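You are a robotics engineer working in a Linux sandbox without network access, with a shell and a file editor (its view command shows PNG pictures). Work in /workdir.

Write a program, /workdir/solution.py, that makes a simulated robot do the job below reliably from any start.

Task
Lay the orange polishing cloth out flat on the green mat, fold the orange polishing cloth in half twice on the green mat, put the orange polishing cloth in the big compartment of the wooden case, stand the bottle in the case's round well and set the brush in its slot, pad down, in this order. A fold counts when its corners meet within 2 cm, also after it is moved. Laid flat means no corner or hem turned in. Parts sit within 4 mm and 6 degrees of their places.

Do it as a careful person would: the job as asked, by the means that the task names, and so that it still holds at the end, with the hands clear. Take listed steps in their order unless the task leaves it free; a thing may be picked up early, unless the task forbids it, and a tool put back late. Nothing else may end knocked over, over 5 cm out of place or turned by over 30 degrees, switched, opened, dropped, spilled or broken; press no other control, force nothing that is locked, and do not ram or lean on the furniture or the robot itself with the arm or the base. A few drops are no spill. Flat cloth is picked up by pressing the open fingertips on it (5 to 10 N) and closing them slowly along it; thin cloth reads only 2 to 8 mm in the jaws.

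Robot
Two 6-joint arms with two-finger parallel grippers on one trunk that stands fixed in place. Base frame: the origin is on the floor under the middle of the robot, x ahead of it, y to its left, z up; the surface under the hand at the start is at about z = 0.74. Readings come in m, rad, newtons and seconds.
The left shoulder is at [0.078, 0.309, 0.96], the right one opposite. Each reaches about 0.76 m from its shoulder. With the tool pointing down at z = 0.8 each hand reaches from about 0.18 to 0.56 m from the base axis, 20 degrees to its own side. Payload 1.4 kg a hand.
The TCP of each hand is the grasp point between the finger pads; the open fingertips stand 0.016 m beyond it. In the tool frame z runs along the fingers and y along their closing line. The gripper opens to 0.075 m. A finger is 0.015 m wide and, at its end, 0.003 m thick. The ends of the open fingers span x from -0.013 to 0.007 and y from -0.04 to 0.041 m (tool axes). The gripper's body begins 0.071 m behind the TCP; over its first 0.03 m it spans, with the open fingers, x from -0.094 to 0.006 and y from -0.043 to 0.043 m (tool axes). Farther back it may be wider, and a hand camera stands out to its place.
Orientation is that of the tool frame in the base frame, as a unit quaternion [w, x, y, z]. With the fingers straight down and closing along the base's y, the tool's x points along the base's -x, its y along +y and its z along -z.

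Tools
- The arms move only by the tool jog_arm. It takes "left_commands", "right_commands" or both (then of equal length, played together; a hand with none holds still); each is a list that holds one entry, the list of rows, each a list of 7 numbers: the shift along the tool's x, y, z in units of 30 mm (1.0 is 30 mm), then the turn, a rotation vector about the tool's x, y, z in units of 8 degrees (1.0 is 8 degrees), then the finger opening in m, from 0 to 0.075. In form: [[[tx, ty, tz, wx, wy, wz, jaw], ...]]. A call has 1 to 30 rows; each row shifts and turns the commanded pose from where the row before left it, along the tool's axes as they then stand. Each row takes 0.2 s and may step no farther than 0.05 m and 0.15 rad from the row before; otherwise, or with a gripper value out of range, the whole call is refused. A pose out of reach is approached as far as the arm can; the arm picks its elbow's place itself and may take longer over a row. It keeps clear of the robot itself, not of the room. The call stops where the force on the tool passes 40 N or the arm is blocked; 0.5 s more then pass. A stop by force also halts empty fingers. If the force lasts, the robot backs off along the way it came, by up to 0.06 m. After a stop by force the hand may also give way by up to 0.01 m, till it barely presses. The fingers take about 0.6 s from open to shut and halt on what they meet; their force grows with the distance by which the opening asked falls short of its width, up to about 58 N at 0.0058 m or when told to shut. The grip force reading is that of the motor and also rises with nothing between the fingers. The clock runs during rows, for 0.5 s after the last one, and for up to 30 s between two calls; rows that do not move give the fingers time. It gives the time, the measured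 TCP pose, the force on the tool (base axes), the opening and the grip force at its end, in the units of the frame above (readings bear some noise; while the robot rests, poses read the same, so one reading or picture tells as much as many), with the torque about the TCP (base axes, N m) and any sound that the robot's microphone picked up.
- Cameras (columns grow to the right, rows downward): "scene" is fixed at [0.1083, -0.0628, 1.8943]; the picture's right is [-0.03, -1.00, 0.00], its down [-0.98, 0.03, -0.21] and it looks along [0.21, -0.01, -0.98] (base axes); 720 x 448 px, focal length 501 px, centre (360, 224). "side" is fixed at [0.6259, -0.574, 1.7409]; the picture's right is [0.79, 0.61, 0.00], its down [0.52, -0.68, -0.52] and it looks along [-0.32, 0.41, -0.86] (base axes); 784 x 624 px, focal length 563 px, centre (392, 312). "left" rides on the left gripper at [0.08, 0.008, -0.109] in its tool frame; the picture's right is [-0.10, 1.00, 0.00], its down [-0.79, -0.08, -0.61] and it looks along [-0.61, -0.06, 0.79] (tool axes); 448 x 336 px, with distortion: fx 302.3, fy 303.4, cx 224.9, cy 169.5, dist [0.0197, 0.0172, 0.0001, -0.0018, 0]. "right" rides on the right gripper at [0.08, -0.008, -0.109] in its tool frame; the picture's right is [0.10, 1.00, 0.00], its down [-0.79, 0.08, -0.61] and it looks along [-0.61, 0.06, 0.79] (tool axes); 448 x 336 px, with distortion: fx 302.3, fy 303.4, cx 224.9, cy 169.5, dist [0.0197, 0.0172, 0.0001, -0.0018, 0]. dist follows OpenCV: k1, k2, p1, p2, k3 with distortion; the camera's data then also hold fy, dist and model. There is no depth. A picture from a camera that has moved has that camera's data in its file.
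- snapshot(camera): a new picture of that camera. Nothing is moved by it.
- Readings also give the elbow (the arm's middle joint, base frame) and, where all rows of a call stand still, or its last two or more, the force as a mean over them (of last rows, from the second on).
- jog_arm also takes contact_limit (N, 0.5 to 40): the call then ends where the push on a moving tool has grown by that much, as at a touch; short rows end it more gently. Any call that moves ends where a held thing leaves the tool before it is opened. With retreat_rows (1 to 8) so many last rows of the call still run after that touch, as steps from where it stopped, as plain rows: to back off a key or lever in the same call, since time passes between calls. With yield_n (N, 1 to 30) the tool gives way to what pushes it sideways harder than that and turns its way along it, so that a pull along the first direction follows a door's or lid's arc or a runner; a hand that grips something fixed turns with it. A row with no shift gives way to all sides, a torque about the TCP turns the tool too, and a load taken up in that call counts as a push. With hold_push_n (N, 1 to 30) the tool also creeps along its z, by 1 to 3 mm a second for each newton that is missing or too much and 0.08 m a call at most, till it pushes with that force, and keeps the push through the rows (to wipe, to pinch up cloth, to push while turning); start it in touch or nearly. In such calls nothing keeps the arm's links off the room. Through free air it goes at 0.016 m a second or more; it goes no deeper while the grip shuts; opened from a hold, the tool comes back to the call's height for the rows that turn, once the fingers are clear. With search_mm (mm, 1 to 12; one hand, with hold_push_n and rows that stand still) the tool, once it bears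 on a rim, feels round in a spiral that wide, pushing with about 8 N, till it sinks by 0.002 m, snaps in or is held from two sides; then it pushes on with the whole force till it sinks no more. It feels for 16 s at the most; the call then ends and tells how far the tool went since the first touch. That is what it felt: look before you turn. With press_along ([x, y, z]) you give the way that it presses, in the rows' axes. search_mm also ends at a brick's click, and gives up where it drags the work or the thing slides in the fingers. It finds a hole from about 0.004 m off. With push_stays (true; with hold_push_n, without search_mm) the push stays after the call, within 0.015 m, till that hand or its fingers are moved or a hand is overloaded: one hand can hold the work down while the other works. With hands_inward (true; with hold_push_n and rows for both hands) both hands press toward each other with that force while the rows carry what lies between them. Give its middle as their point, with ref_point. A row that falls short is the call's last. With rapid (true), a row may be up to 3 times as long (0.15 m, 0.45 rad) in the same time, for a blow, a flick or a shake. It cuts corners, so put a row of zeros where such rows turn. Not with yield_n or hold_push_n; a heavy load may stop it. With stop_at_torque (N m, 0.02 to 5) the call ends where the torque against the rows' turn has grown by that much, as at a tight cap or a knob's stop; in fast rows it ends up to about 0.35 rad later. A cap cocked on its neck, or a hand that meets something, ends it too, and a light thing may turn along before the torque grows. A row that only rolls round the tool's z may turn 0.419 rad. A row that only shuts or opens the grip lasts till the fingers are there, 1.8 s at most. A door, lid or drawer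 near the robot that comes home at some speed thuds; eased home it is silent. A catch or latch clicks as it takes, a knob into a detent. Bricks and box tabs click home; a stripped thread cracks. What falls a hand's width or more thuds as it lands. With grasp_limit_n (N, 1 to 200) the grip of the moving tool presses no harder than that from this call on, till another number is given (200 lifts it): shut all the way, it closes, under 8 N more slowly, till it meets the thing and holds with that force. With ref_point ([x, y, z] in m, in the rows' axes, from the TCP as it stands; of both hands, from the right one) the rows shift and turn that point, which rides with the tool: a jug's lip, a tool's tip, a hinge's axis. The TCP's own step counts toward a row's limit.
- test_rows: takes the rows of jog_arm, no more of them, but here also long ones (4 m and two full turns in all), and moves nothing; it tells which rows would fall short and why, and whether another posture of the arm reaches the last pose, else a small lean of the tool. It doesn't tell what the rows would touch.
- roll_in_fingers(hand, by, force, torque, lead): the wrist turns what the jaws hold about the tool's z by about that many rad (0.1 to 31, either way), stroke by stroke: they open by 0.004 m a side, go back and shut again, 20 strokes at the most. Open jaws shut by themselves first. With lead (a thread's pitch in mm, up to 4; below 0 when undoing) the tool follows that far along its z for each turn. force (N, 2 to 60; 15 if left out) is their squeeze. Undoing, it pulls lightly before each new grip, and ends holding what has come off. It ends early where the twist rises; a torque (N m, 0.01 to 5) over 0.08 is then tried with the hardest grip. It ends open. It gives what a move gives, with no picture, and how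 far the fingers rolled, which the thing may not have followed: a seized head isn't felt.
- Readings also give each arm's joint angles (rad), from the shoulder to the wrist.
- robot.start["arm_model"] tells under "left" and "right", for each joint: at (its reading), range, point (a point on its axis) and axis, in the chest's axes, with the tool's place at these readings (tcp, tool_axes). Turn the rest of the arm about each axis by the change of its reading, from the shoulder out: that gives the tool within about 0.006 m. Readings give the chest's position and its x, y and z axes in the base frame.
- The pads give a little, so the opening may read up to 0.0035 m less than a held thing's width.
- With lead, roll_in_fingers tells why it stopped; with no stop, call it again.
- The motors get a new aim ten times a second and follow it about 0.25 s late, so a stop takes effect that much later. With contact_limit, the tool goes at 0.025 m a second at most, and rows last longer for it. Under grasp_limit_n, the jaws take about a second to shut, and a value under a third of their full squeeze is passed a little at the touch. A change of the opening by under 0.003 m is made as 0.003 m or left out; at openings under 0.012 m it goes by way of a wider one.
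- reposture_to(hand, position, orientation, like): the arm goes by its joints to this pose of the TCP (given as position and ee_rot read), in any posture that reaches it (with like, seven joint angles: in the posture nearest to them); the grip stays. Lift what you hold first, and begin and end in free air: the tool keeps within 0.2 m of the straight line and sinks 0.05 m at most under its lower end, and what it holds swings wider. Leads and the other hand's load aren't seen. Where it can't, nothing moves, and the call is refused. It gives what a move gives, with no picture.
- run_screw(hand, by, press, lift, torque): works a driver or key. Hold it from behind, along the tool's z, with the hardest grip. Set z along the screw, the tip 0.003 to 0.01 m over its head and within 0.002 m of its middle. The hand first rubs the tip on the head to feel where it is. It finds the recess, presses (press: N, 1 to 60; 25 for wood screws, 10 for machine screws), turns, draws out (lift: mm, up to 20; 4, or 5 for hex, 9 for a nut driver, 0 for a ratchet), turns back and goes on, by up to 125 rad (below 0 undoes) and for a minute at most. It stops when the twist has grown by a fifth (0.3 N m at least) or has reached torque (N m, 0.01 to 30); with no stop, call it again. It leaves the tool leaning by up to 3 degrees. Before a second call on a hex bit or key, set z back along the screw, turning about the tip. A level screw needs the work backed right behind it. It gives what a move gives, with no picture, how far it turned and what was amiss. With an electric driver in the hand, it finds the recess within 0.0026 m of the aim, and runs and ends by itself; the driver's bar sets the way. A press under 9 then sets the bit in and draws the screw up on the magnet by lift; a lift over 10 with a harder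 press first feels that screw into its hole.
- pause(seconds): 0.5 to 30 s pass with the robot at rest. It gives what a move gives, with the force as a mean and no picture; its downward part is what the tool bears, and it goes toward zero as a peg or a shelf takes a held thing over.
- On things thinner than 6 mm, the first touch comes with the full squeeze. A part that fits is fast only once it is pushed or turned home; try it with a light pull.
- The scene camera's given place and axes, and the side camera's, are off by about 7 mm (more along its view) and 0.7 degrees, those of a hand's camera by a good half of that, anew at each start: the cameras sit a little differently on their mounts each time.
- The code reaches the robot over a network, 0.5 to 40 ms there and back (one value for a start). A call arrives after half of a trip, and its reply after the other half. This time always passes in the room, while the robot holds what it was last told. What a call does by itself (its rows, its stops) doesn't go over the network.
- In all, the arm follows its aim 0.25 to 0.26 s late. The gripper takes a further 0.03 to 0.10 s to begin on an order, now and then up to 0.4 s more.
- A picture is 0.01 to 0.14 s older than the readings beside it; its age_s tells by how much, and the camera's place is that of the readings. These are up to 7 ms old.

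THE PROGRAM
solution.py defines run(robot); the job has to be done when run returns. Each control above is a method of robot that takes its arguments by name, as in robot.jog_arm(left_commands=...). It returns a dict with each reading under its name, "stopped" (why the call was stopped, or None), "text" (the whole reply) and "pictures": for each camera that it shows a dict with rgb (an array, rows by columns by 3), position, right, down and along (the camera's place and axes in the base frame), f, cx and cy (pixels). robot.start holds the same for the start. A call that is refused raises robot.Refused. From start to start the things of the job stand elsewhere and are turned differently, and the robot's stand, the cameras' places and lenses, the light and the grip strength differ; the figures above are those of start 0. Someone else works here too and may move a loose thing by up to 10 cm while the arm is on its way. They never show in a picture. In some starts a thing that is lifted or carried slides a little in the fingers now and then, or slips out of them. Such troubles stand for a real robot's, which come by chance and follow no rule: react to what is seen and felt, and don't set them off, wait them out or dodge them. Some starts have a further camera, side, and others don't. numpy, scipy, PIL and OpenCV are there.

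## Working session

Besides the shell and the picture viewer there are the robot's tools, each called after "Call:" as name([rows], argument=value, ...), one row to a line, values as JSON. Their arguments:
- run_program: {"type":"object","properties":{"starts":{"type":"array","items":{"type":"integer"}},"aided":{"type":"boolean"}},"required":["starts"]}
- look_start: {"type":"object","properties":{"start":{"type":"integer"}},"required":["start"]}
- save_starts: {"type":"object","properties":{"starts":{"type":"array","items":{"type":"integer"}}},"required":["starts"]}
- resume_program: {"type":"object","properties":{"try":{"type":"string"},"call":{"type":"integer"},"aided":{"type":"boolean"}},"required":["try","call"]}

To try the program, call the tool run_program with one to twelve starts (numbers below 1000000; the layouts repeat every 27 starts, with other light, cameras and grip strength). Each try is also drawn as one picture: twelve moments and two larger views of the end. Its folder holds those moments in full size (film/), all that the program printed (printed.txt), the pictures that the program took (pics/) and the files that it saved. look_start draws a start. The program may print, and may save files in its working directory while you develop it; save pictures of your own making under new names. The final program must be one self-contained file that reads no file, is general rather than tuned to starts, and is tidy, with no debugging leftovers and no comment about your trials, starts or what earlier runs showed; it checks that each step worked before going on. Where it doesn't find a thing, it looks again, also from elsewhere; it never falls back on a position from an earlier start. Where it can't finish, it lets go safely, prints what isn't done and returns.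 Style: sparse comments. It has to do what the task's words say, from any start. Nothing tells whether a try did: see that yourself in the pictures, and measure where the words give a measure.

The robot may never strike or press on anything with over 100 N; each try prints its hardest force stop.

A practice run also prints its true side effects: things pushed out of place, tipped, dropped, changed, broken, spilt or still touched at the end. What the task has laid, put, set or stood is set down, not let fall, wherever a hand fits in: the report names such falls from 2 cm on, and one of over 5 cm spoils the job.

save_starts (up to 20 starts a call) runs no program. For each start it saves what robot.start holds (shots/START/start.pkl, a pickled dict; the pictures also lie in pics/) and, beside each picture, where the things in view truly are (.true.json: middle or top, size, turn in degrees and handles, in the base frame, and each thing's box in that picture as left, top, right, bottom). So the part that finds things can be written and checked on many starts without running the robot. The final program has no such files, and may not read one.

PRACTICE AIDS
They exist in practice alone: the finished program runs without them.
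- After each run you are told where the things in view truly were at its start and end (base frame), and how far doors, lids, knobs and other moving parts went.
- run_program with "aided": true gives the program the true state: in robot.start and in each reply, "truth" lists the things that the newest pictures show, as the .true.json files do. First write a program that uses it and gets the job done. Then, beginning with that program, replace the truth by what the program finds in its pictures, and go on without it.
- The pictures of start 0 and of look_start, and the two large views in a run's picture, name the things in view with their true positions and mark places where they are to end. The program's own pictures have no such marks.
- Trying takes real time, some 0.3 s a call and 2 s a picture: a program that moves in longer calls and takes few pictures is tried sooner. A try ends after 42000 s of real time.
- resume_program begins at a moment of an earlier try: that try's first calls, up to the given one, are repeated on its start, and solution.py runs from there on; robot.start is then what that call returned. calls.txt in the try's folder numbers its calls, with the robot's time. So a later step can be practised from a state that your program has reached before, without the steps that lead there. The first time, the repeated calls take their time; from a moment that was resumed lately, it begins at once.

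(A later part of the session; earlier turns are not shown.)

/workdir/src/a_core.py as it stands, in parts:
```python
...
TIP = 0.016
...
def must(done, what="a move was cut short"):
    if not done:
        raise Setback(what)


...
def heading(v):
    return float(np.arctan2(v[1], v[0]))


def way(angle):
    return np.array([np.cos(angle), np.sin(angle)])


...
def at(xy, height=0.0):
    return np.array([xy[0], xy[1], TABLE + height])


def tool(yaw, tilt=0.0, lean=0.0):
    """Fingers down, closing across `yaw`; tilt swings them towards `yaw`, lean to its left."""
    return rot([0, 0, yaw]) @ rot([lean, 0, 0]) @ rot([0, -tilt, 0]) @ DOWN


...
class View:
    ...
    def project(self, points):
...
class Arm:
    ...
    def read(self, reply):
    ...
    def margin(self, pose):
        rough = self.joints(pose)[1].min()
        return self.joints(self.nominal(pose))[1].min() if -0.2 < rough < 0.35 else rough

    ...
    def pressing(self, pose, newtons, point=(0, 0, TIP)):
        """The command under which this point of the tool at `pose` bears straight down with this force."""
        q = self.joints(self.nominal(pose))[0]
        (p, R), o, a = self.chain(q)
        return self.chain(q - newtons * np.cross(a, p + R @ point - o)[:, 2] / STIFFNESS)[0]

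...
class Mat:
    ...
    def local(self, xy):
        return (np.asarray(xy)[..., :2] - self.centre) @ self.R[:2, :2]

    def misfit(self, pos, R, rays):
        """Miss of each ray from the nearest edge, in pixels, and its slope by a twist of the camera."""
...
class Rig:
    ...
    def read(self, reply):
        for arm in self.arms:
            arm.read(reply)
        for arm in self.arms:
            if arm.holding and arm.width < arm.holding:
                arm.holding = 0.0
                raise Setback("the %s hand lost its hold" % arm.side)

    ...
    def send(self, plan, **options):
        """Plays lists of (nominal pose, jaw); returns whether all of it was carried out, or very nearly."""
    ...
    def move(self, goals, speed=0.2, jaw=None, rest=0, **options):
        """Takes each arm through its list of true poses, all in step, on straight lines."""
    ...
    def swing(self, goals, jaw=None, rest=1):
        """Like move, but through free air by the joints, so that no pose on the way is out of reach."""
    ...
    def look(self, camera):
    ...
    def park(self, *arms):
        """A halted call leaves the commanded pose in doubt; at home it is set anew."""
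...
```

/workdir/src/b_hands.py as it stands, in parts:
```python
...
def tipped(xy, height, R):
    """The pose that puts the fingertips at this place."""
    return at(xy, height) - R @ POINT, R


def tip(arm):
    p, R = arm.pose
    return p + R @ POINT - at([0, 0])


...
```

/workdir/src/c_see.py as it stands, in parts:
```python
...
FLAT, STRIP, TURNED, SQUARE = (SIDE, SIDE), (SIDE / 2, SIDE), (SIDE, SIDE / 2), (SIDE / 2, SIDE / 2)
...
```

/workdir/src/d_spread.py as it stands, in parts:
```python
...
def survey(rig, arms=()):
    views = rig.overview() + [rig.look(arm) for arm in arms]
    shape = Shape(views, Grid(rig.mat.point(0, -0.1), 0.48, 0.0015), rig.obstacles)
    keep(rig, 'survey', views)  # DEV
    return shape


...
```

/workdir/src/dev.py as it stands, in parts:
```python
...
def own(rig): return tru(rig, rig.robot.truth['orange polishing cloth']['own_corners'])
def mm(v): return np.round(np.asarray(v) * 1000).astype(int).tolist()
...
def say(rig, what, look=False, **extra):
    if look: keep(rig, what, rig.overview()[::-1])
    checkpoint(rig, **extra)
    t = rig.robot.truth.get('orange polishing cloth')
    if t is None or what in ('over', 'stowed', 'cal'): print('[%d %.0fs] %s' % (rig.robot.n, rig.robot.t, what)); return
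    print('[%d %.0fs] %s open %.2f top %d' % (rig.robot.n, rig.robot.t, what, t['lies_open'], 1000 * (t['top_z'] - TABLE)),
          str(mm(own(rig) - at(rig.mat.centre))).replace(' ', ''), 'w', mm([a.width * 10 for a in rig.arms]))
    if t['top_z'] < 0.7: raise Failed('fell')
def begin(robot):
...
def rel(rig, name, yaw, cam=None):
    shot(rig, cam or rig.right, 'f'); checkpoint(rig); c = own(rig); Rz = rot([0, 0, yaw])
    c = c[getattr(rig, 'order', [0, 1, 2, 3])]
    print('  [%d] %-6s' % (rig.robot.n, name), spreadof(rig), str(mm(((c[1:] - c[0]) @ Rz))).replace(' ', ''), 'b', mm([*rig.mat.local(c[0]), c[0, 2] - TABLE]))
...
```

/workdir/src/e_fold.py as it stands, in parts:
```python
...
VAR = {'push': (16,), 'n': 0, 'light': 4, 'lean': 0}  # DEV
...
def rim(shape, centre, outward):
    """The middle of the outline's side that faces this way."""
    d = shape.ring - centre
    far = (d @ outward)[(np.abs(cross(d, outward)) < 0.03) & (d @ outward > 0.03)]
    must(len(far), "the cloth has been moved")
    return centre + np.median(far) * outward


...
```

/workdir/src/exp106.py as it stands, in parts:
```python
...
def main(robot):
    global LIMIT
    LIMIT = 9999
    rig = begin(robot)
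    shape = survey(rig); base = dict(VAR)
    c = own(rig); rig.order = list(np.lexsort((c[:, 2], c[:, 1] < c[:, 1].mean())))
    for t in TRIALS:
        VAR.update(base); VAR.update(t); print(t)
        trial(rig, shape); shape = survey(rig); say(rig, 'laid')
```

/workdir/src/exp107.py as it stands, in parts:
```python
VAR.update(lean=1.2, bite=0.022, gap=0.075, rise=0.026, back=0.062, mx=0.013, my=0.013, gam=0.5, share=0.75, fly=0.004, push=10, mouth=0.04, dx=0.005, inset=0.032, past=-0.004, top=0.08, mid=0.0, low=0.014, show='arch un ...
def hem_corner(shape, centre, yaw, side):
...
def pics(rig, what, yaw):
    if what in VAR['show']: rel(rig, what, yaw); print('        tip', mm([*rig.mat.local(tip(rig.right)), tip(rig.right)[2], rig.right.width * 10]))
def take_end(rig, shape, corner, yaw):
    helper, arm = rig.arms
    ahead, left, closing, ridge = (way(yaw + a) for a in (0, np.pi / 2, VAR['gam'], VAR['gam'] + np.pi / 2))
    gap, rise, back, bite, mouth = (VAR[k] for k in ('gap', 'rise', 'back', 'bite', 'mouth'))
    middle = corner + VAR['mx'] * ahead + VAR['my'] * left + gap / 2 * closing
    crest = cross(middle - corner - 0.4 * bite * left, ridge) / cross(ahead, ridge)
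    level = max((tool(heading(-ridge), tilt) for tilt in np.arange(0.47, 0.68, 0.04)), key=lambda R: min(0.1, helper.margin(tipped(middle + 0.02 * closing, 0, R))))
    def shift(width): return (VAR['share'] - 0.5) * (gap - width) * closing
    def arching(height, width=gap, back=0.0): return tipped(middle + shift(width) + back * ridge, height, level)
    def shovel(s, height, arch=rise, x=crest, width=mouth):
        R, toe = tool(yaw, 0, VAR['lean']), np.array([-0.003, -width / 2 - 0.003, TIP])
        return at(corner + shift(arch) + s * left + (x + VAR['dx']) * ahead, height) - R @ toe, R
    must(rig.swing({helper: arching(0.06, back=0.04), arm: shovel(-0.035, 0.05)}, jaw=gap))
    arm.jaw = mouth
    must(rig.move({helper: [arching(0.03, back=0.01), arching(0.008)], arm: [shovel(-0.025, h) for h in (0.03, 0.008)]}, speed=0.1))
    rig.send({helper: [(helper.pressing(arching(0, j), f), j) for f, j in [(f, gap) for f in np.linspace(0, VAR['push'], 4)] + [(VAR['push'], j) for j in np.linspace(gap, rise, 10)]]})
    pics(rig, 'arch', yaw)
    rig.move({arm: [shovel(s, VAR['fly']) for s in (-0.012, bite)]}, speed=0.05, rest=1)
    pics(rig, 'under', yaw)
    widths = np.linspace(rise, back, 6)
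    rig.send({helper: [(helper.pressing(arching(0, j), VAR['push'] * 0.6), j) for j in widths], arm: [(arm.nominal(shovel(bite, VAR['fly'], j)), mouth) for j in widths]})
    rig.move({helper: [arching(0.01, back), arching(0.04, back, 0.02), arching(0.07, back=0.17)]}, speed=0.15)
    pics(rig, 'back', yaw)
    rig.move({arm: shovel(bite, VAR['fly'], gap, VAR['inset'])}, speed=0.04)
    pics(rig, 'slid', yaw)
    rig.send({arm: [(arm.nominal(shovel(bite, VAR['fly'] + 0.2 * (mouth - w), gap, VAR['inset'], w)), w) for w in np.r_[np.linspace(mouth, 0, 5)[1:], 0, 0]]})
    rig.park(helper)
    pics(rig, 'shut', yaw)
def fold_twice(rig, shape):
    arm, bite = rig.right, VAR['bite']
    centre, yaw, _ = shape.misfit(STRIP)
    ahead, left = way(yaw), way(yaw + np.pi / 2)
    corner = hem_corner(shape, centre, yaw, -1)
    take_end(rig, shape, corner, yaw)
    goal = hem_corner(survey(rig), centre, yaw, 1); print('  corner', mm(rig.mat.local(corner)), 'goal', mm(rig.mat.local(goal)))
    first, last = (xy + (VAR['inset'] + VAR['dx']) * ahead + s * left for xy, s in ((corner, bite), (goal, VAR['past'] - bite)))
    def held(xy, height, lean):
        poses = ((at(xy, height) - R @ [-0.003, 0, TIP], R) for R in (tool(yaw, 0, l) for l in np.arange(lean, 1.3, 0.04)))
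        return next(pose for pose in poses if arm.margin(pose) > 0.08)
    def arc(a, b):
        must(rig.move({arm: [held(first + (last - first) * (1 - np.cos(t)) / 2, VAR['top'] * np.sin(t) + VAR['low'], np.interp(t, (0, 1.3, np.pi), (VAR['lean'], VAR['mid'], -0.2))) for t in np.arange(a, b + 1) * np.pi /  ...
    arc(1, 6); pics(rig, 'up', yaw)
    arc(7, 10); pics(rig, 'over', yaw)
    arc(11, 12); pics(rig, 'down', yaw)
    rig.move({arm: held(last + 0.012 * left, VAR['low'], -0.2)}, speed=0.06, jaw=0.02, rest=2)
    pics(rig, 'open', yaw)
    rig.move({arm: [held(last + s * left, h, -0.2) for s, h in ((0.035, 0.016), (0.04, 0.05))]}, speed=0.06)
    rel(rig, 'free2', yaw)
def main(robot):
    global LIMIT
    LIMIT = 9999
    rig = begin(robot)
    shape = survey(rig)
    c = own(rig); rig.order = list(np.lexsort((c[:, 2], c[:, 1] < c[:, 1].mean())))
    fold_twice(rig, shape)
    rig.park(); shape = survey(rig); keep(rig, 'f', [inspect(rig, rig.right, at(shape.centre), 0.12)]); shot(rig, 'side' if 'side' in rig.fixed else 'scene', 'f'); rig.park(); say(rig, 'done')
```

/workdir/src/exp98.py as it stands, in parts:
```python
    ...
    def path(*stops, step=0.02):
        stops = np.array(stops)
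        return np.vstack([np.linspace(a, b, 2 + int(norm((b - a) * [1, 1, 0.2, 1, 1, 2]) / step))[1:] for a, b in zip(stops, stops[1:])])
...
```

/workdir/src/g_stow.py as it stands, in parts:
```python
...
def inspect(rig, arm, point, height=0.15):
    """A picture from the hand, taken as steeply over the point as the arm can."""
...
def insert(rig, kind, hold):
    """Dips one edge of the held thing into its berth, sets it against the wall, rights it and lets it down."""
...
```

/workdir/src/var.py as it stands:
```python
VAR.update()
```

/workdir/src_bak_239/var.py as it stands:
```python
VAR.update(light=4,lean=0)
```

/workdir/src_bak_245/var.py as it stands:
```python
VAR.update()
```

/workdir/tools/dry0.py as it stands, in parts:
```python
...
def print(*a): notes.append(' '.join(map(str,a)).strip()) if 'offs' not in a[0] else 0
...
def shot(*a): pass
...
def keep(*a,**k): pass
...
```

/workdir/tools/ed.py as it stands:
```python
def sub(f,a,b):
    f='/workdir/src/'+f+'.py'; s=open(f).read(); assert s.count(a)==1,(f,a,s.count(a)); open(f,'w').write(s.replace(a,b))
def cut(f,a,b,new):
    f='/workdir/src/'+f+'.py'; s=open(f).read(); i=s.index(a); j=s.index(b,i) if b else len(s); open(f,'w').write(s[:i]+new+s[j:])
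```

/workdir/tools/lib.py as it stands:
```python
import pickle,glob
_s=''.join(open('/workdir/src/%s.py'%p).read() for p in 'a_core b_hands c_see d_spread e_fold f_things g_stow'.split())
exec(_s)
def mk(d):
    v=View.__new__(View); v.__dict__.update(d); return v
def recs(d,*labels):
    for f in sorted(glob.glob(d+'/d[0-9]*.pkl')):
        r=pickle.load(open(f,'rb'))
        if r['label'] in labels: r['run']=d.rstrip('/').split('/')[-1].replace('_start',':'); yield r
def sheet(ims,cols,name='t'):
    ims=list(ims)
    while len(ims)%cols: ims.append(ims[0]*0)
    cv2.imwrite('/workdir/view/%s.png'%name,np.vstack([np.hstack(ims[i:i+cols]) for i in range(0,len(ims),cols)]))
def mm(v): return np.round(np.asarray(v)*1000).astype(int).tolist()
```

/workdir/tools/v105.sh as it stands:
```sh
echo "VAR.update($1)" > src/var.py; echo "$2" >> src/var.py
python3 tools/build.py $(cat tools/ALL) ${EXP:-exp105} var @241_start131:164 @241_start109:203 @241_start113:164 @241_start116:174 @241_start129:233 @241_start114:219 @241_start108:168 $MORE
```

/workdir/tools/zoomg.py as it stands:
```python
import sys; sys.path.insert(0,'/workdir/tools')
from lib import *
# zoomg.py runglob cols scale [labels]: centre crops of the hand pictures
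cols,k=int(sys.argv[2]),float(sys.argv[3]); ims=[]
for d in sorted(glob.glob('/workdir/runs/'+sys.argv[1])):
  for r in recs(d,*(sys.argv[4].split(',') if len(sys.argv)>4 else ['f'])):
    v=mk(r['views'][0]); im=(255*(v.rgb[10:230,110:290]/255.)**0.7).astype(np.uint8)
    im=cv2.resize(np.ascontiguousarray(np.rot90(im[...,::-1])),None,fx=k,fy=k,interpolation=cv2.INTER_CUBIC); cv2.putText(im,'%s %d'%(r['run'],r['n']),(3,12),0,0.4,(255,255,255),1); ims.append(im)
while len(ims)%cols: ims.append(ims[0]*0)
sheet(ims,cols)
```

View /workdir/view/t.png

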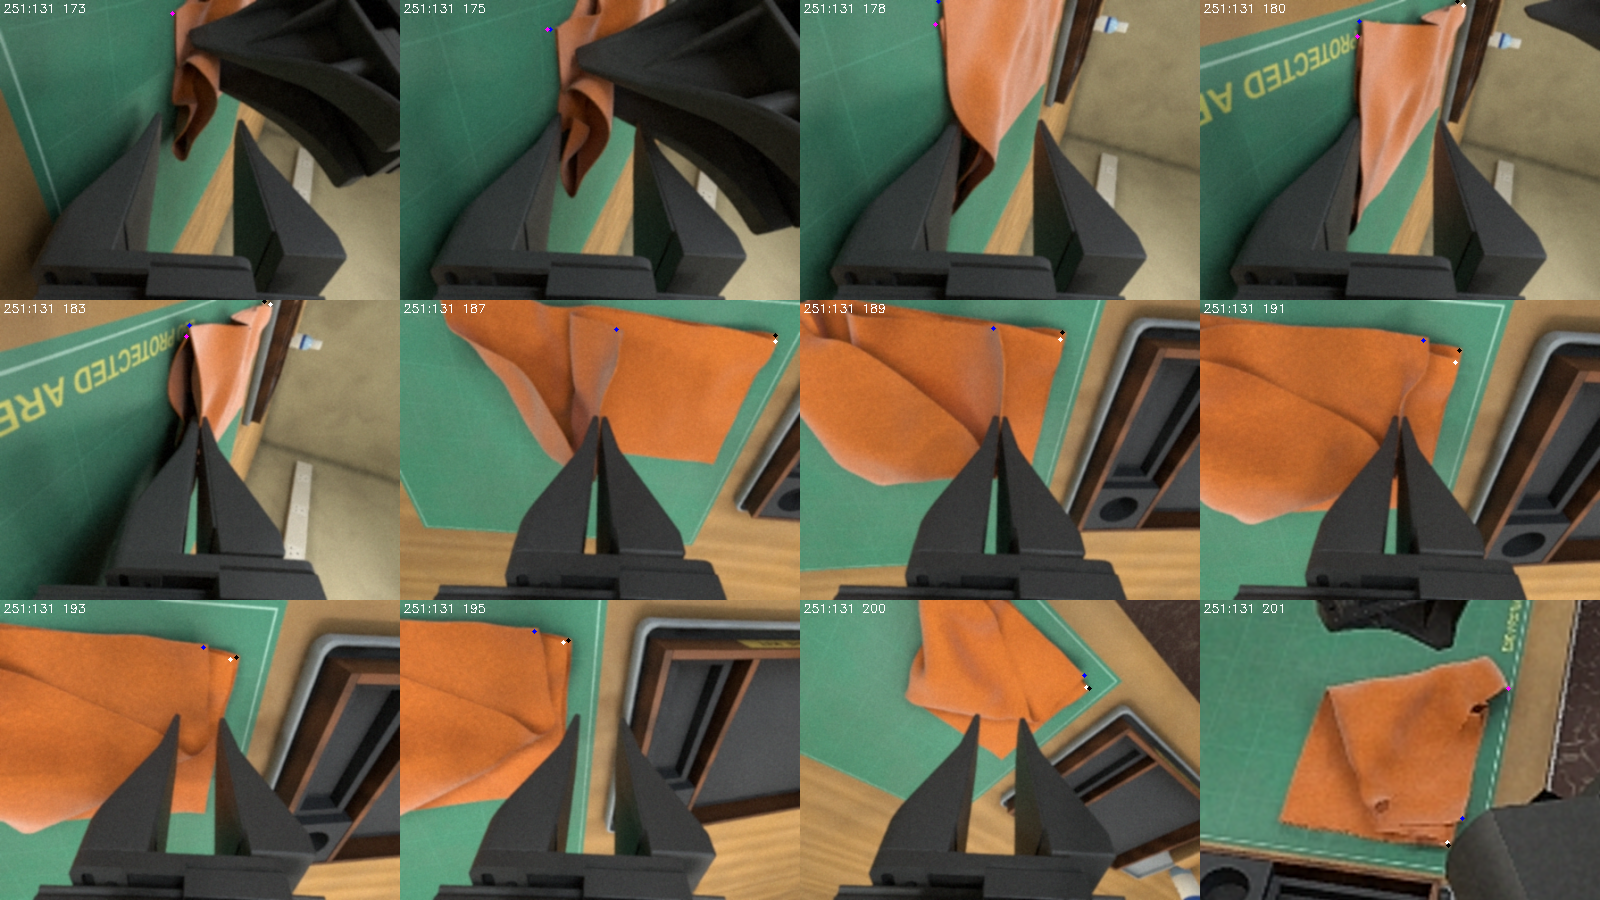

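```bash
cd /workdir; python3 - <<'E'
exec(open('tools/ed.py').read())
sub('exp107',"""    def shovel(s, height, arch=rise, x=crest, width=mouth):
""","""    def shovel(s, height, arch=rise, width=mouth):
        x = crest - VAR['follow'] * (arch - rise) / 2
""")
sub('exp107',"""    rig.move({helper: [arching(0.01, back), arching(0.04, back, 0.02), arching(0.07, back=0.17)]}, speed=0.15)
    pics(rig, 'back', yaw)
    rig.move({arm: shovel(bite, VAR['fly'], gap, VAR['inset'])}, speed=0.04)
    pics(rig, 'slid', yaw)
""","""    pics(rig, 'back', yaw)
""")
sub('exp107',"gap, VAR['inset'], w)), w)","back, w)), w)")
sub('exp107',"""    rig.park(helper)
""","""    rig.move({helper: [arching(0.01, back), arching(0.04, back, 0.02), arching(0.07, back=0.17)]}, speed=0.15)
    rig.park(helper)
""")
sub('exp107',"mx=0.013, my=0.013, gam=0.5, share=0.75,","follow=1, mx=0.012, my=0.02, gam=0.3, share=0.6,")
sub('exp107',"""    if what in VAR['show']: rel(rig, what, yaw); print('        tip', mm([*rig.mat.local(tip(rig.right)), tip(rig.right)[2], rig.right.width * 10]))
""","""    if what in VAR['show']: shot(rig, rig.right, 'f'); print('   %-5s' % what, 'tip', mm([*rig.mat.local(tip(rig.right)), tip(rig.right)[2], rig.right.width * 10]), str(mm(own(rig)[rig.order[2:]] - tip(rig.right) - at([0, 0]))).replace(' ', ''))
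""")
sub('exp107',"""    arc(1, 6); pics(rig, 'up', yaw)
""","""    arc(1, 6); pics(rig, 'up', yaw)
    if VAR.get('trial') or arm.width < 0.0018:
        arc(6, 0)
        rig.move({arm: held(first - 0.004 * left, 0.012, VAR['lean'])}, jaw=0.014, rest=1)
        return rig.move({arm: [held(first - 0.037 * left, 0.012, VAR['lean']), held(first - 0.047 * left, 0.05, VAR['lean'])]}, speed=0.1)
""")
sub('exp107',"np.arange(a, b + 1) * np.pi / 12","np.linspace(a, b, abs(b - a) + 1) * np.pi / 12")
cut('exp107',"    fold_twice(rig, shape)\n    rig.park(); shape","    keep(rig" if 0 else None,"""    base = dict(VAR)
    for t in TRIALS:
        VAR.update(base); VAR.update(t, trial=t is not TRIALS[-1]); print(t)
        fold_twice(rig, shape); rig.park(); shape = survey(rig); say(rig, 'laid')
    keep(rig, 'f', [inspect(rig, rig.right, at(shape.centre), 0.12)]); rig.park()
TRIALS = [{}]
""")
sub('exp107',"arch under back slid shut up over down open","under back shut up over down open")
E
EXP=exp107 sh tools/v105.sh "" "TRIALS=[dict(),dict(gam=0,my=0.026),dict(gam=0.5,my=0.016,share=0.5),dict(gap=0.064,back=0.054,rise=0.024),dict()]"
```

```text
TWICE fold_twice
```

Call:
resume_program(try="241_start131", call=164, aided=true)

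```text
start 131: the program ran to its end; ended at 433 s after 113 calls; force stops 0; side effects: none; picture: runs/252_start131/film.png
truly, at the start (base frame, m): orange polishing cloth middle [0.549, -0.384, 0.758], its own corners [[0.539, -0.275, 0.741], [0.559, -0.36, 0.741], [0.628, -0.461, 0.741], [0.475, -0.386, 0.741]], 28% lying open; green mat top [0.525, -0.105, 0.74], turned -90.0 degrees; big compartment of the wooden case top [0.485, 0.248, 0.75], turned -90.0 degrees; cleaner bottle middle [0.525, 0.476, 0.789], turned 106.0 degrees; record brush middle [0.449, 0.382, 0.76], turned -81.0 degrees; cleaning job tray middle [0.485, 0.26, 0.747], turned -90.0 degrees; wooden case middle [0.485, 0.218, 0.758], turned -90.0 degrees
truly, at the end (base frame, m): orange polishing cloth middle [0.436, -0.093, 0.742], its own corners [[0.354, -0.199, 0.743], [0.41, 0.04, 0.749], [0.409, 0.044, 0.744], [0.362, -0.203, 0.741]], 50% lying open; green mat top [0.525, -0.105, 0.74], turned -90.0 degrees; big compartment of the wooden case top [0.485, 0.248, 0.75], turned -90.0 degrees; cleaner bottle middle [0.525, 0.476, 0.789], turned 106.0 degrees; record brush middle [0.449, 0.382, 0.76], turned -81.0 degrees; cleaning job tray middle [0.485, 0.26, 0.747], turned -90.0 degrees; wooden case middle [0.485, 0.218, 0.758], turned -90.0 degrees; channel one fader middle [0.484, -0.748, 0.789], slid to 0.0 (shut 0.0, open 0.07)
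truly, parts that move: channel one fader slides from 0 (shut) to 70 (open) mm: 0 at the start, 0 to 0 on the way, 0 at the end
```

```bash
cd /workdir; cat runs/252_start131/log.txt; python3 tools/zoomg.py 252_start131 8 1.0
```

```text
{}
   under tip [-72, -72, 22, 398] [[-29,-11,-17],[-28,-10,-21]]
   back  tip [-93, -64, 22, 401] [[-25,-27,-20],[-23,-24,-22]]
   shut  tip [-93, -68, 15, 24] [[-26,-22,-9],[-24,-22,-10]]
  corner [-129, -92] goal [-127, 155]
   up    tip [-97, 29, 95, 24] [[-38,-6,14],[-29,-7,14]]
[190 288s] laid open 0.51 top 14 [[-136,-93,3],[-125,152,11],[-126,157,3],[-128,-94,3]] w [624, 144]
{'gam': 0, 'my': 0.026}
   under tip [-85, -79, 23, 398] [[-23,-14,-18],[-18,-15,-21]]
   back  tip [-105, -69, 23, 398] [[-20,-16,-8],[-17,-24,-22]]
   shut  tip [-105, -73, 16, 19] [[-29,-17,-9],[-24,-17,-11]]
  corner [-139, -94] goal [-126, 156]
   up    tip [-102, 26, 95, 19] [[-29,-13,17],[-25,-16,14]]
[211 323s] laid open 0.49 top 16 [[-141,-96,7],[-125,151,10],[-127,155,3],[-138,-95,4]] w [619, 139]
{'gam': 0.5, 'my': 0.016, 'share': 0.5}
   under tip [-85, -79, 22, 398] [[-36,-6,-21],[-33,-5,-22]]
   back  tip [-102, -72, 22, 401] [[-35,-22,-21],[-30,-20,-22]]
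   shut  tip [-101, -79, 16, 24] [[-38,-17,-10],[-31,-15,-12]]
  corner [-141, -98] goal [-122, 151]
   up    tip [-103, 22, 96, 24] [[-41,5,14],[-39,1,10]]
[232 358s] laid open 0.50 top 12 [[-155,-96,5],[-119,148,10],[-121,152,3],[-151,-95,3]] w [619, 144]
{'gap': 0.064, 'back': 0.054, 'rise': 0.024}
   under tip [-106, -85, 23, 398] [[-18,-8,-22],[-14,-3,-23]]
   back  tip [-122, -75, 23, 398] [[-16,-16,-11],[-14,-16,-23]]
   shut  tip [-125, -82, 15, 17] [[-17,-13,-6],[-11,-10,-14]]
  corner [-161, -98] goal [-119, 152]
   up    tip [-112, 20, 95, 14] [[-31,2,10],[-27,-115,-88]]
[253 392s] laid open 0.51 top 16 [[-164,-96,5],[-117,148,9],[-118,152,4],[-155,-98,4]] w [538, 144]
{}
   under tip [-106, -88, 24, 398] [[-23,-6,-16],[-16,-6,-23]]
   back  tip [-126, -77, 25, 401] [[-18,-18,-13],[-13,-18,-25]]
   shut  tip [-128, -83, 17, 14] [[-21,-12,-12],[-12,-11,-16]]
  corner [-168, -97] goal [-118, 148]
   up    tip [-116, 15, 97, 14] [[-32,-1,7],[-30,-113,-92]]
[274 427s] laid open 0.50 top 16 [[-170,-95,3],[-116,144,9],[-117,148,4],[-162,-99,1]] w [624, 144]
```

View /workdir/view/t.png

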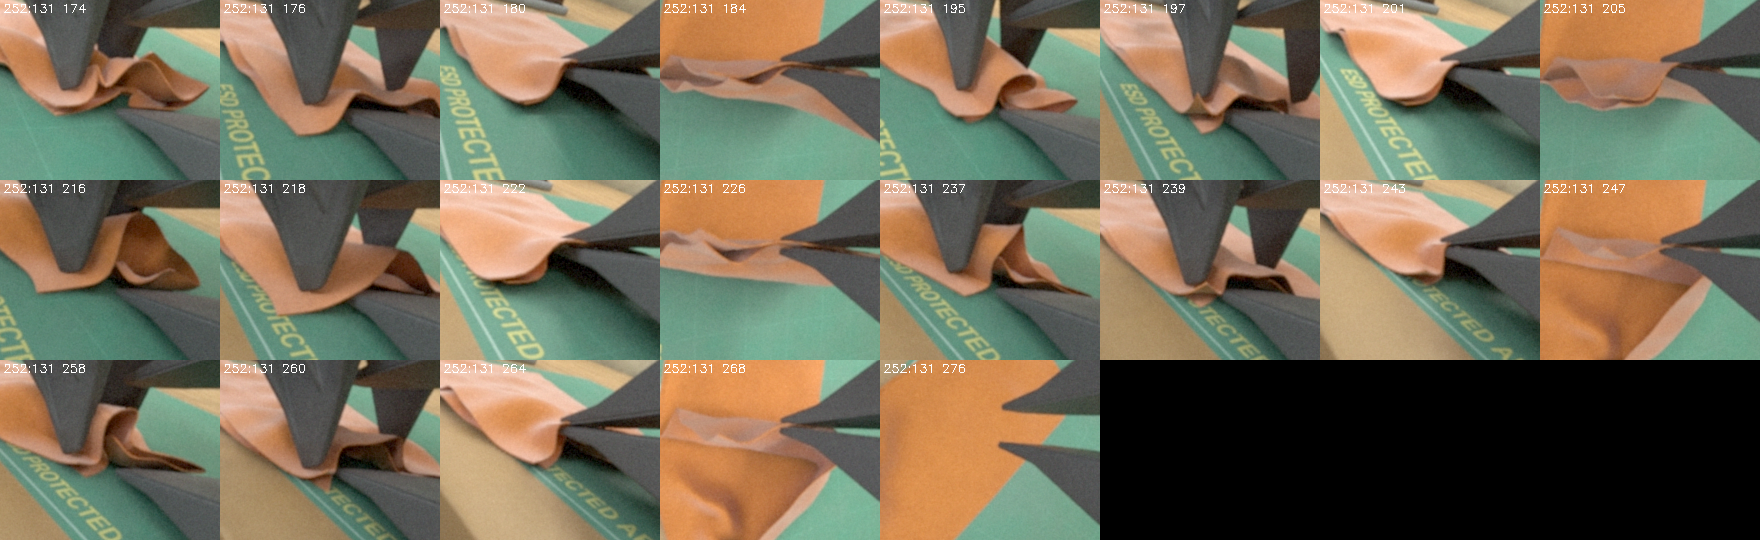

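```bash
cd /workdir; python3 - <<'E'
exec(open('tools/ed.py').read())
sub('exp107',"""    first, last = (xy + (VAR['inset'] + VAR['dx']) * ahead + s * left for xy, s in ((corner, bite), (goal, VAR['past'] - bite)))
""","""    first = tip(arm)[:2]
    last = goal + (first - corner) @ ahead * ahead + (VAR['past'] - bite) * left
""")
sub('exp107',"(at(xy, height) - R @ [-0.003, 0, TIP], R) for R in (tool(yaw, 0, l) for l in np.arange(lean, 1.3, 0.04)))","tipped(xy, height, tool(yaw, 0, l)) for l in np.arange(lean, 1.3, 0.04))")
sub('exp107',"mx=0.012, my=0.02, gam=0.3, share=0.6,","mx=0.014, my=0.016, gam=0.5, share=0.5,")
sub('exp107',"dx=0.005","dx=0.003")
E
EXP=exp107 sh tools/v105.sh "bite=0.03,rise=0.028,past=0"
```

```text
TWICE fold_twice
```

Call:
resume_program(try="241_start131", call=164, aided=true)

```text
start 131: the program ran to its end; ended at 297 s after 34 calls; force stops 0; side effects: none; picture: runs/253_start131/film.png
truly, at the start (base frame, m): orange polishing cloth middle [0.549, -0.384, 0.758], its own corners [[0.539, -0.275, 0.741], [0.559, -0.36, 0.741], [0.628, -0.461, 0.741], [0.475, -0.386, 0.741]], 28% lying open; green mat top [0.525, -0.105, 0.74], turned -90.0 degrees; big compartment of the wooden case top [0.485, 0.248, 0.75], turned -90.0 degrees; cleaner bottle middle [0.525, 0.476, 0.789], turned 106.0 degrees; record brush middle [0.449, 0.382, 0.76], turned -81.0 degrees; cleaning job tray middle [0.485, 0.26, 0.747], turned -90.0 degrees; wooden case middle [0.485, 0.218, 0.758], turned -90.0 degrees
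truly, at the end (base frame, m): orange polishing cloth middle [0.447, -0.028, 0.746], its own corners [[0.386, 0.029, 0.747], [0.4, 0.047, 0.751], [0.398, 0.053, 0.744], [0.36, -0.074, 0.741]], 34% lying open; green mat top [0.525, -0.105, 0.74], turned -90.0 degrees; big compartment of the wooden case top [0.485, 0.248, 0.75], turned -90.0 degrees; cleaner bottle middle [0.525, 0.476, 0.789], turned 106.0 degrees; record brush middle [0.449, 0.382, 0.76], turned -81.0 degrees; cleaning job tray middle [0.485, 0.26, 0.747], turned -90.0 degrees; wooden case middle [0.485, 0.218, 0.758], turned -90.0 degrees; channel one fader middle [0.484, -0.748, 0.789], slid to 0.0 (shut 0.0, open 0.07)
truly, parts that move: channel one fader slides from 0 (shut) to 70 (open) mm: 0 at the start, 0 to 0 on the way, 0 at the end
```

```bash
cd /workdir; cat runs/253_start131/log.txt; G=1 python3 tools/fp.py f 5 360 253_start131:172:300
```

```text
{}
   under tip [-73, -66, 23, 398] [[-34,-15,-22],[-35,-14,-22]]
   back  tip [-89, -58, 22, 401] [[-26,-31,-20],[-26,-32,-21]]
   shut  tip [-91, -61, 17, 19] [[-22,-26,-9],[-22,-27,-10]]
  corner [-129, -92] goal [-129, 157]
   up    tip [-89, 32, 96, 19] [[-43,-21,1],[-33,-114,-70]]
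   over  tip [-88, 112, 56, 19] [[-46,-7,4],[-72,-83,-55]]
   down  tip [-89, 125, 18, 19] [[-44,10,0],[-74,-95,-17]]
   open  tip [-88, 136, 16, 197] [[-50,-2,-9],[-76,-105,-15]]
  [192] free2  133/133 [[2,-6,7],[-12,-24,3],[-38,-127,-3]] b [-127, 158, 4]
[195 290s] laid open 0.34 top 31 [[-140,133,7],[-126,151,11],[-128,157,4],[-165,30,1]] w [622, 197]
```

View /workdir/view/t.png

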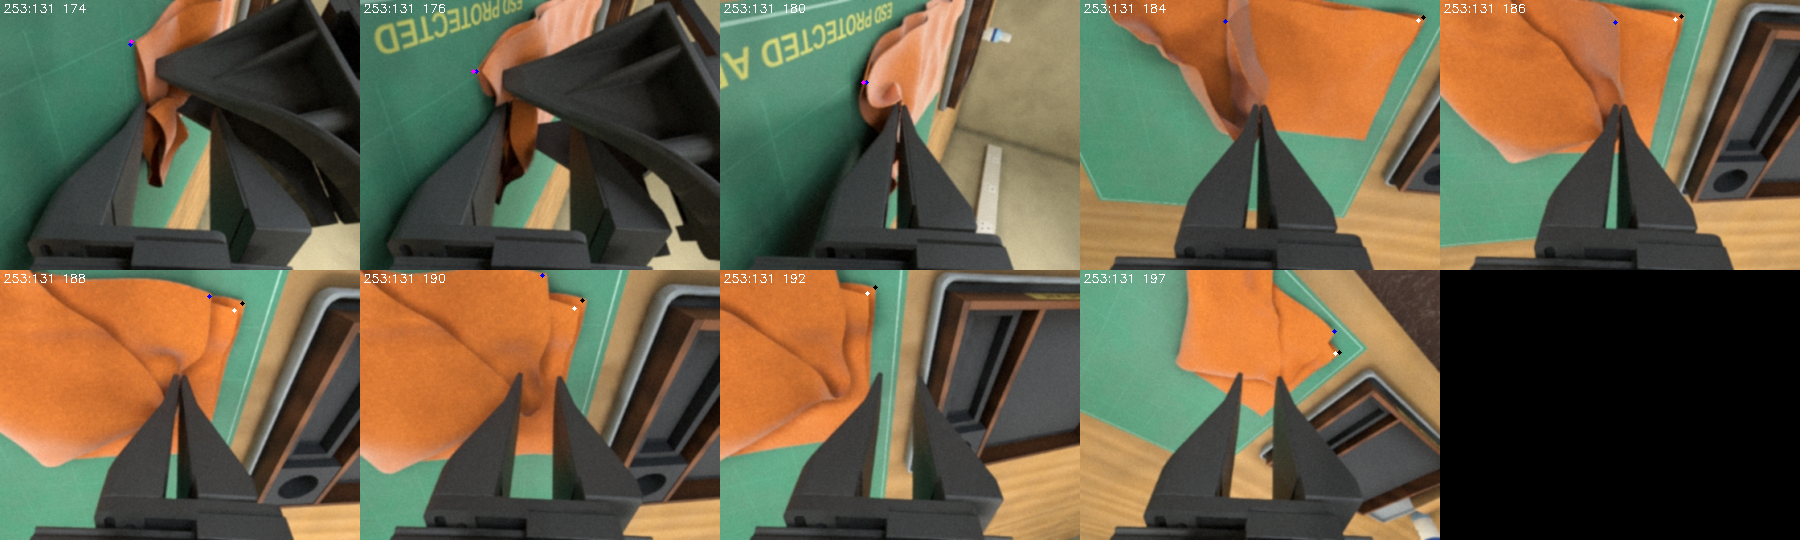

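```bash
cd /workdir; cat > src/exp108.py <<'E'
VAR.update(gap=0.075, mx=0.014, my=0.012, gam=0.0, share=1, push=10)
def hem_corner(shape, centre, yaw, side):
    ahead, outward = way(yaw), way(yaw + side * np.pi / 2)
    hem, end = rim(shape, centre + 0.085 * outward, -ahead), rim(shape, centre - 0.025 * ahead, outward)
    return end + (hem - end) @ ahead * ahead
def arch(rig, shape):
    helper, arm = rig.arms
    centre, yaw, _ = shape.misfit(STRIP); corner = hem_corner(shape, centre, yaw, -1)
    ahead, left, closing, ridge = (way(yaw + a) for a in (0, np.pi / 2, VAR['gam'], VAR['gam'] + np.pi / 2))
    gap = VAR['gap']
    middle = corner + VAR['mx'] * ahead + VAR['my'] * left + gap / 2 * closing
    level = max((tool(heading(-ridge), tilt) for tilt in np.arange(0.47, 0.72, 0.04)), key=lambda R: min(0.1, helper.margin(tipped(middle + 0.02 * closing, 0, R))))
    def shift(width): return (VAR['share'] - 0.5) * (gap - width) * closing
    def arching(height, width=gap, back=0.0): return tipped(middle + shift(width) + back * ridge, height, level)
    must(rig.swing({helper: arching(0.05), arm: tipped(corner + 0.085 * ahead - 0.03 * left, 0.04, tool(yaw + 0.2, 0, 1.2))}, jaw=gap))
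    must(rig.move({helper: [arching(0.03), arching(0.008)], arm: tipped(corner + 0.085 * ahead - 0.03 * left, 0.042, tool(yaw + 0.2, 0, 1.3))}, speed=0.12))
    rig.send({helper: [(helper.pressing(arching(0), f), gap) for f in np.linspace(0, VAR['push'], 4)]})
    ws = gap, 0.056, 0.044, 0.034
    for a, b in zip(ws, ws[1:]):
        rig.send({helper: [(helper.pressing(arching(0, j), VAR['push']), j) for j in np.linspace(a, b, 5 if a == gap else 3)[1:]]})
        keep(rig, 'f', [rig.look(arm)], focus=at(corner + 0.06 * ahead, 0.012))
    rig.send({helper: [(helper.pressing(arching(0, j), VAR['push'] * 0.8), j) for j in np.linspace(ws[-1], gap, 8)]})
    rig.move({helper: [arching(0.01), arching(0.04)]}, speed=0.15); rig.park()
def main(robot):
    global LIMIT
    LIMIT = 9999
    rig = begin(robot)
    shape = survey(rig); base = dict(VAR)
    for t in TRIALS:
        VAR.update(base); VAR.update(t); print(t)
        arch(rig, shape); shape = survey(rig); say(rig, 'laid')
E
cat > tools/zoomh.py <<'E'
import sys; sys.path.insert(0,'/workdir/tools')
from lib import *
cols=int(sys.argv[2]); ims=[]
for d in sorted(glob.glob('/workdir/runs/'+sys.argv[1])):
  for r in recs(d,'f'):
    if 'focus' not in r: continue
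    v=mk(r['views'][0]); X,Z=np.meshgrid(np.linspace(-0.07,0.07,300),np.linspace(0.035,-0.025,130))
    uv=v.project(r['focus']+np.stack([X,0*X,Z],-1)).astype(np.float32)
    im=cv2.remap((255*(v.rgb/255.)**0.7).astype(np.uint8),uv[...,0],uv[...,1],cv2.INTER_CUBIC)[...,::-1].copy()
    cv2.putText(im,'%d'%r['n'],(3,12),0,0.4,(255,255,255),1); ims.append(im)
while len(ims)%cols: ims.append(ims[0]*0)
sheet(ims,cols)
E
EXP=exp108 sh tools/v105.sh "" "TRIALS=[dict(),dict(share=0),dict(gam=0.5),dict(gam=0.5,share=0),dict(my=0.028),dict(gam=0.8),dict(push=17,gam=0.3),dict(push=5,gam=0.3)]"
```

```text
(no output)
```

Call:
resume_program(try="241_start131", call=164, aided=true)

```text
start 131: the program ran to its end; ended at 265 s after 13 calls; force stops 0; side effects: none; picture: runs/254_start131/film.png
truly, at the start (base frame, m): orange polishing cloth middle [0.549, -0.384, 0.758], its own corners [[0.539, -0.275, 0.741], [0.559, -0.36, 0.741], [0.628, -0.461, 0.741], [0.475, -0.386, 0.741]], 28% lying open; green mat top [0.525, -0.105, 0.74], turned -90.0 degrees; big compartment of the wooden case top [0.485, 0.248, 0.75], turned -90.0 degrees; cleaner bottle middle [0.525, 0.476, 0.789], turned 106.0 degrees; record brush middle [0.449, 0.382, 0.76], turned -81.0 degrees; cleaning job tray middle [0.485, 0.26, 0.747], turned -90.0 degrees; wooden case middle [0.485, 0.218, 0.758], turned -90.0 degrees
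truly, at the end (base frame, m): orange polishing cloth middle [0.455, -0.071, 0.741], its own corners [[0.395, -0.196, 0.741], [0.398, 0.053, 0.751], [0.396, 0.056, 0.743], [0.395, -0.194, 0.741]], 51% lying open; green mat top [0.525, -0.105, 0.74], turned -90.0 degrees; big compartment of the wooden case top [0.485, 0.248, 0.75], turned -90.0 degrees; cleaner bottle middle [0.525, 0.476, 0.789], turned 106.0 degrees; record brush middle [0.449, 0.382, 0.76], turned -81.0 degrees; wooden case middle [0.485, 0.218, 0.758], turned -90.0 degrees; cleaning job tray middle [0.485, 0.26, 0.747], turned -90.0 degrees
truly, parts that move: channel one fader slides from 0 (shut) to 70 (open) mm: 0 at the start, 0 to 0 on the way, 0 at the end
```

```bash
cd /workdir; cat runs/254_start131/log.txt; python3 tools/zoomh.py 254_start131 6
```

```text
{}
   ! 171 right hand out of reach, approached as far as the arm can: row 1 (row 1: joint 4 at its end (1 is at the shoulder); short by 0.005 m and 0.087 rad)
   ! 172 right hand out of reach, approached as far as the arm can: row 1 (row 1: joint 4 at its end (1 is at the shoulder); short by 0.006 m and 0.07 rad)
   ! 173 right hand out of reach, approached as far as the arm can: row 1 (row 1: joint 4 at its end (1 is at the shoulder); short by 0.005 m and 0.07 rad)
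   ! 174 right hand out of reach, approached as far as the arm can: row 1 (row 1: joint 4 at its end (1 is at the shoulder); short by 0.005 m and 0.07 rad)
   ! 175 right hand out of reach, approached as far as the arm can: row 1 (row 1: joint 4 at its end (1 is at the shoulder); short by 0.006 m and 0.07 rad)
   ! 176 right hand out of reach, approached as far as the arm can: row 1 (row 1: joint 4 at its end (1 is at the shoulder); short by 0.01 m and 0.14 rad)
   ! 177 right hand out of reach, approached as far as the arm can: row 1 (row 1: joint 4 at its end (1 is at the shoulder); short by 0.009 m and 0.105 rad)
EXC <run_path>.Setback: a move was cut short [('main', 2381)]Traceback (most recent call last):
  File "/workdir/tools/zoomh.py", line 12, in <module>
    sheet(ims,cols)
    ~~~~~^^^^^^^^^^
  File "/workdir/tools/lib.py", line 13, in sheet
    cv2.imwrite('/workdir/view/%s.png'%name,np.vstack([np.hstack(ims[i:i+cols]) for i in range(0,len(ims),cols)]))
                                            ~~~~~~~~~^^^^^^^^^^^^^^^^^^^^^^^^^^^^^^^^^^^^^^^^^^^^^^^^^^^^^^^^^^^^
    return _nx.concatenate(arrs, 0, dtype=dtype, casting=casting)
           ~~~~~~~~~~~~~~~^^^^^^^^^^^^^^^^^^^^^^^^^^^^^^^^^^^^^^^
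ValueError: need at least one array to concatenate
```

View /workdir/view/t.png

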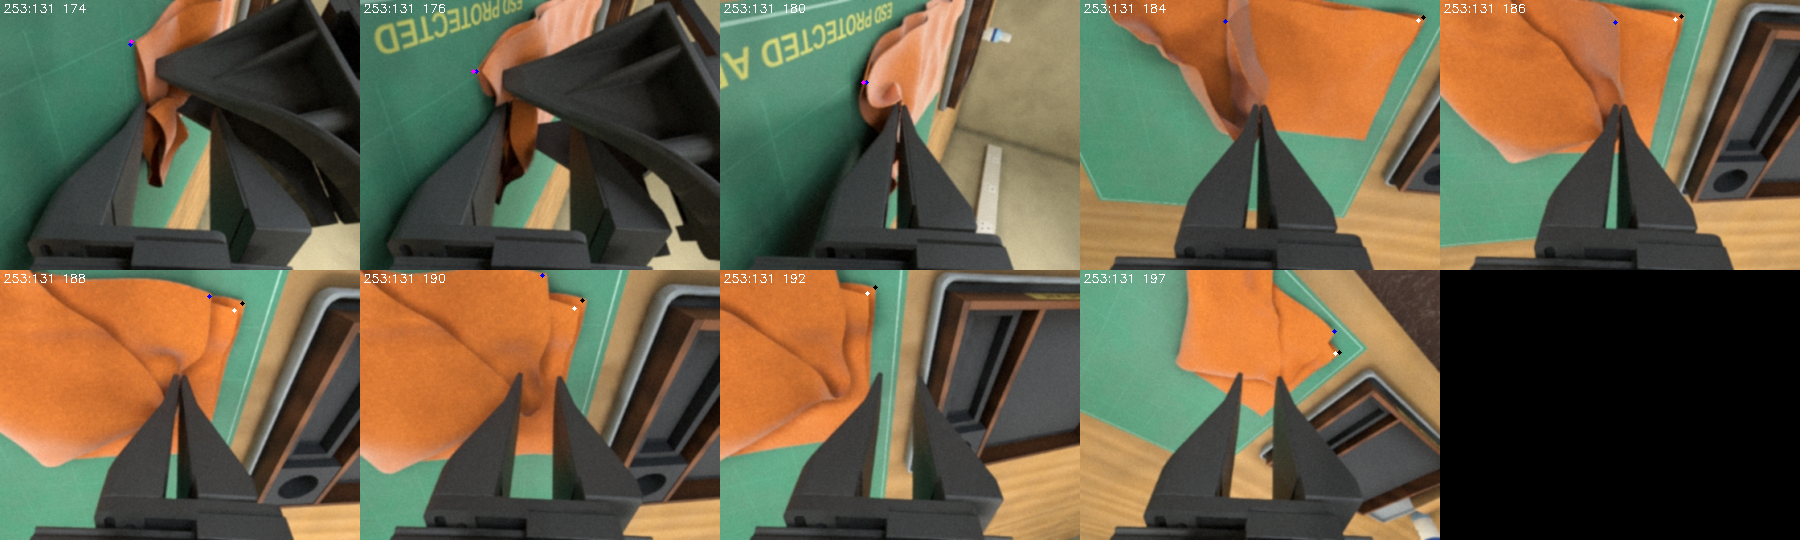

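```bash
cd /workdir; sed -i 's/tool(yaw + 0.2, 0, 1.[23])/tool(yaw - 0.03, 0, 1.2)/; s/corner + 0.085 \* ahead - 0.03 \* left, 0.042/corner + 0.09 * ahead - 0.025 * left, 0.042/; s/corner + 0.085 \* ahead - 0.03 \* left/corner + 0.09 * ahead - 0.025 * left/' src/exp108.py
EXP=exp108 sh tools/v105.sh "" "TRIALS=[dict(),dict(share=0),dict(gam=0.5),dict(gam=0.5,share=0),dict(my=0.028),dict(gam=0.8),dict(push=17,gam=0.3),dict(push=5,gam=0.3)]"
```

```text
(no output)
```

Call:
resume_program(try="241_start131", call=164, aided=true)

```text
start 131: the program ran to its end; ended at 410 s after 117 calls; force stops 0; side effects: none; picture: runs/255_start131/film.png
truly, at the start (base frame, m): orange polishing cloth middle [0.549, -0.384, 0.758], its own corners [[0.539, -0.275, 0.741], [0.559, -0.36, 0.741], [0.628, -0.461, 0.741], [0.475, -0.386, 0.741]], 28% lying open; green mat top [0.525, -0.105, 0.74], turned -90.0 degrees; big compartment of the wooden case top [0.485, 0.248, 0.75], turned -90.0 degrees; cleaner bottle middle [0.525, 0.476, 0.789], turned 106.0 degrees; record brush middle [0.449, 0.382, 0.76], turned -81.0 degrees; cleaning job tray middle [0.485, 0.26, 0.747], turned -90.0 degrees; wooden case middle [0.485, 0.218, 0.758], turned -90.0 degrees
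truly, at the end (base frame, m): orange polishing cloth middle [0.468, -0.085, 0.742], its own corners [[0.415, -0.205, 0.744], [0.405, 0.036, 0.748], [0.403, 0.039, 0.744], [0.416, -0.199, 0.743]], 50% lying open; green mat top [0.525, -0.105, 0.74], turned -90.0 degrees; big compartment of the wooden case top [0.485, 0.248, 0.75], turned -90.0 degrees; cleaner bottle middle [0.525, 0.476, 0.789], turned 106.0 degrees; record brush middle [0.449, 0.382, 0.76], turned -81.0 degrees; cleaning job tray middle [0.485, 0.26, 0.747], turned -90.0 degrees; wooden case middle [0.485, 0.218, 0.758], turned -90.0 degrees; channel one fader middle [0.484, -0.748, 0.789], slid to 0.0 (shut 0.0, open 0.07)
truly, parts that move: channel one fader slides from 0 (shut) to 70 (open) mm: 0 at the start, 0 to 0 on the way, 0 at the end
```

```bash
cd /workdir; cut -c1-150 runs/255_start131/log.txt | head -30; python3 tools/zoomh.py 255_start131 6
```

```text
{}
[183 274s] laid open 0.51 top 11 [[-125,-94,1],[-128,152,11],[-131,155,4],[-125,-92,1]] w [749, 749]
{'share': 0}
[197 294s] laid open 0.51 top 10 [[-128,-96,2],[-126,154,9],[-127,158,4],[-129,-94,1]] w [749, 749]
{'gam': 0.5}
[211 313s] laid open 0.52 top 10 [[-124,-96,3],[-126,151,9],[-127,155,4],[-124,-93,2]] w [749, 749]
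{'gam': 0.5, 'share': 0}
[225 332s] laid open 0.51 top 11 [[-129,-100,4],[-121,148,9],[-123,152,4],[-128,-98,3]] w [749, 749]
{'my': 0.028}
[239 351s] laid open 0.51 top 11 [[-126,-102,3],[-123,143,8],[-125,147,4],[-124,-101,2]] w [749, 749]
{'gam': 0.8}
[253 371s] laid open 0.50 top 13 [[-119,-99,3],[-123,143,11],[-125,146,3],[-118,-93,2]] w [749, 749]
{'push': 17, 'gam': 0.3}
[267 391s] laid open 0.51 top 14 [[-115,-100,4],[-122,141,11],[-124,145,3],[-114,-94,3]] w [749, 749]
{'push': 5, 'gam': 0.3}
[281 410s] laid open 0.50 top 16 [[-109,-101,4],[-121,140,8],[-123,143,4],[-108,-95,3]] w [749, 749]
```

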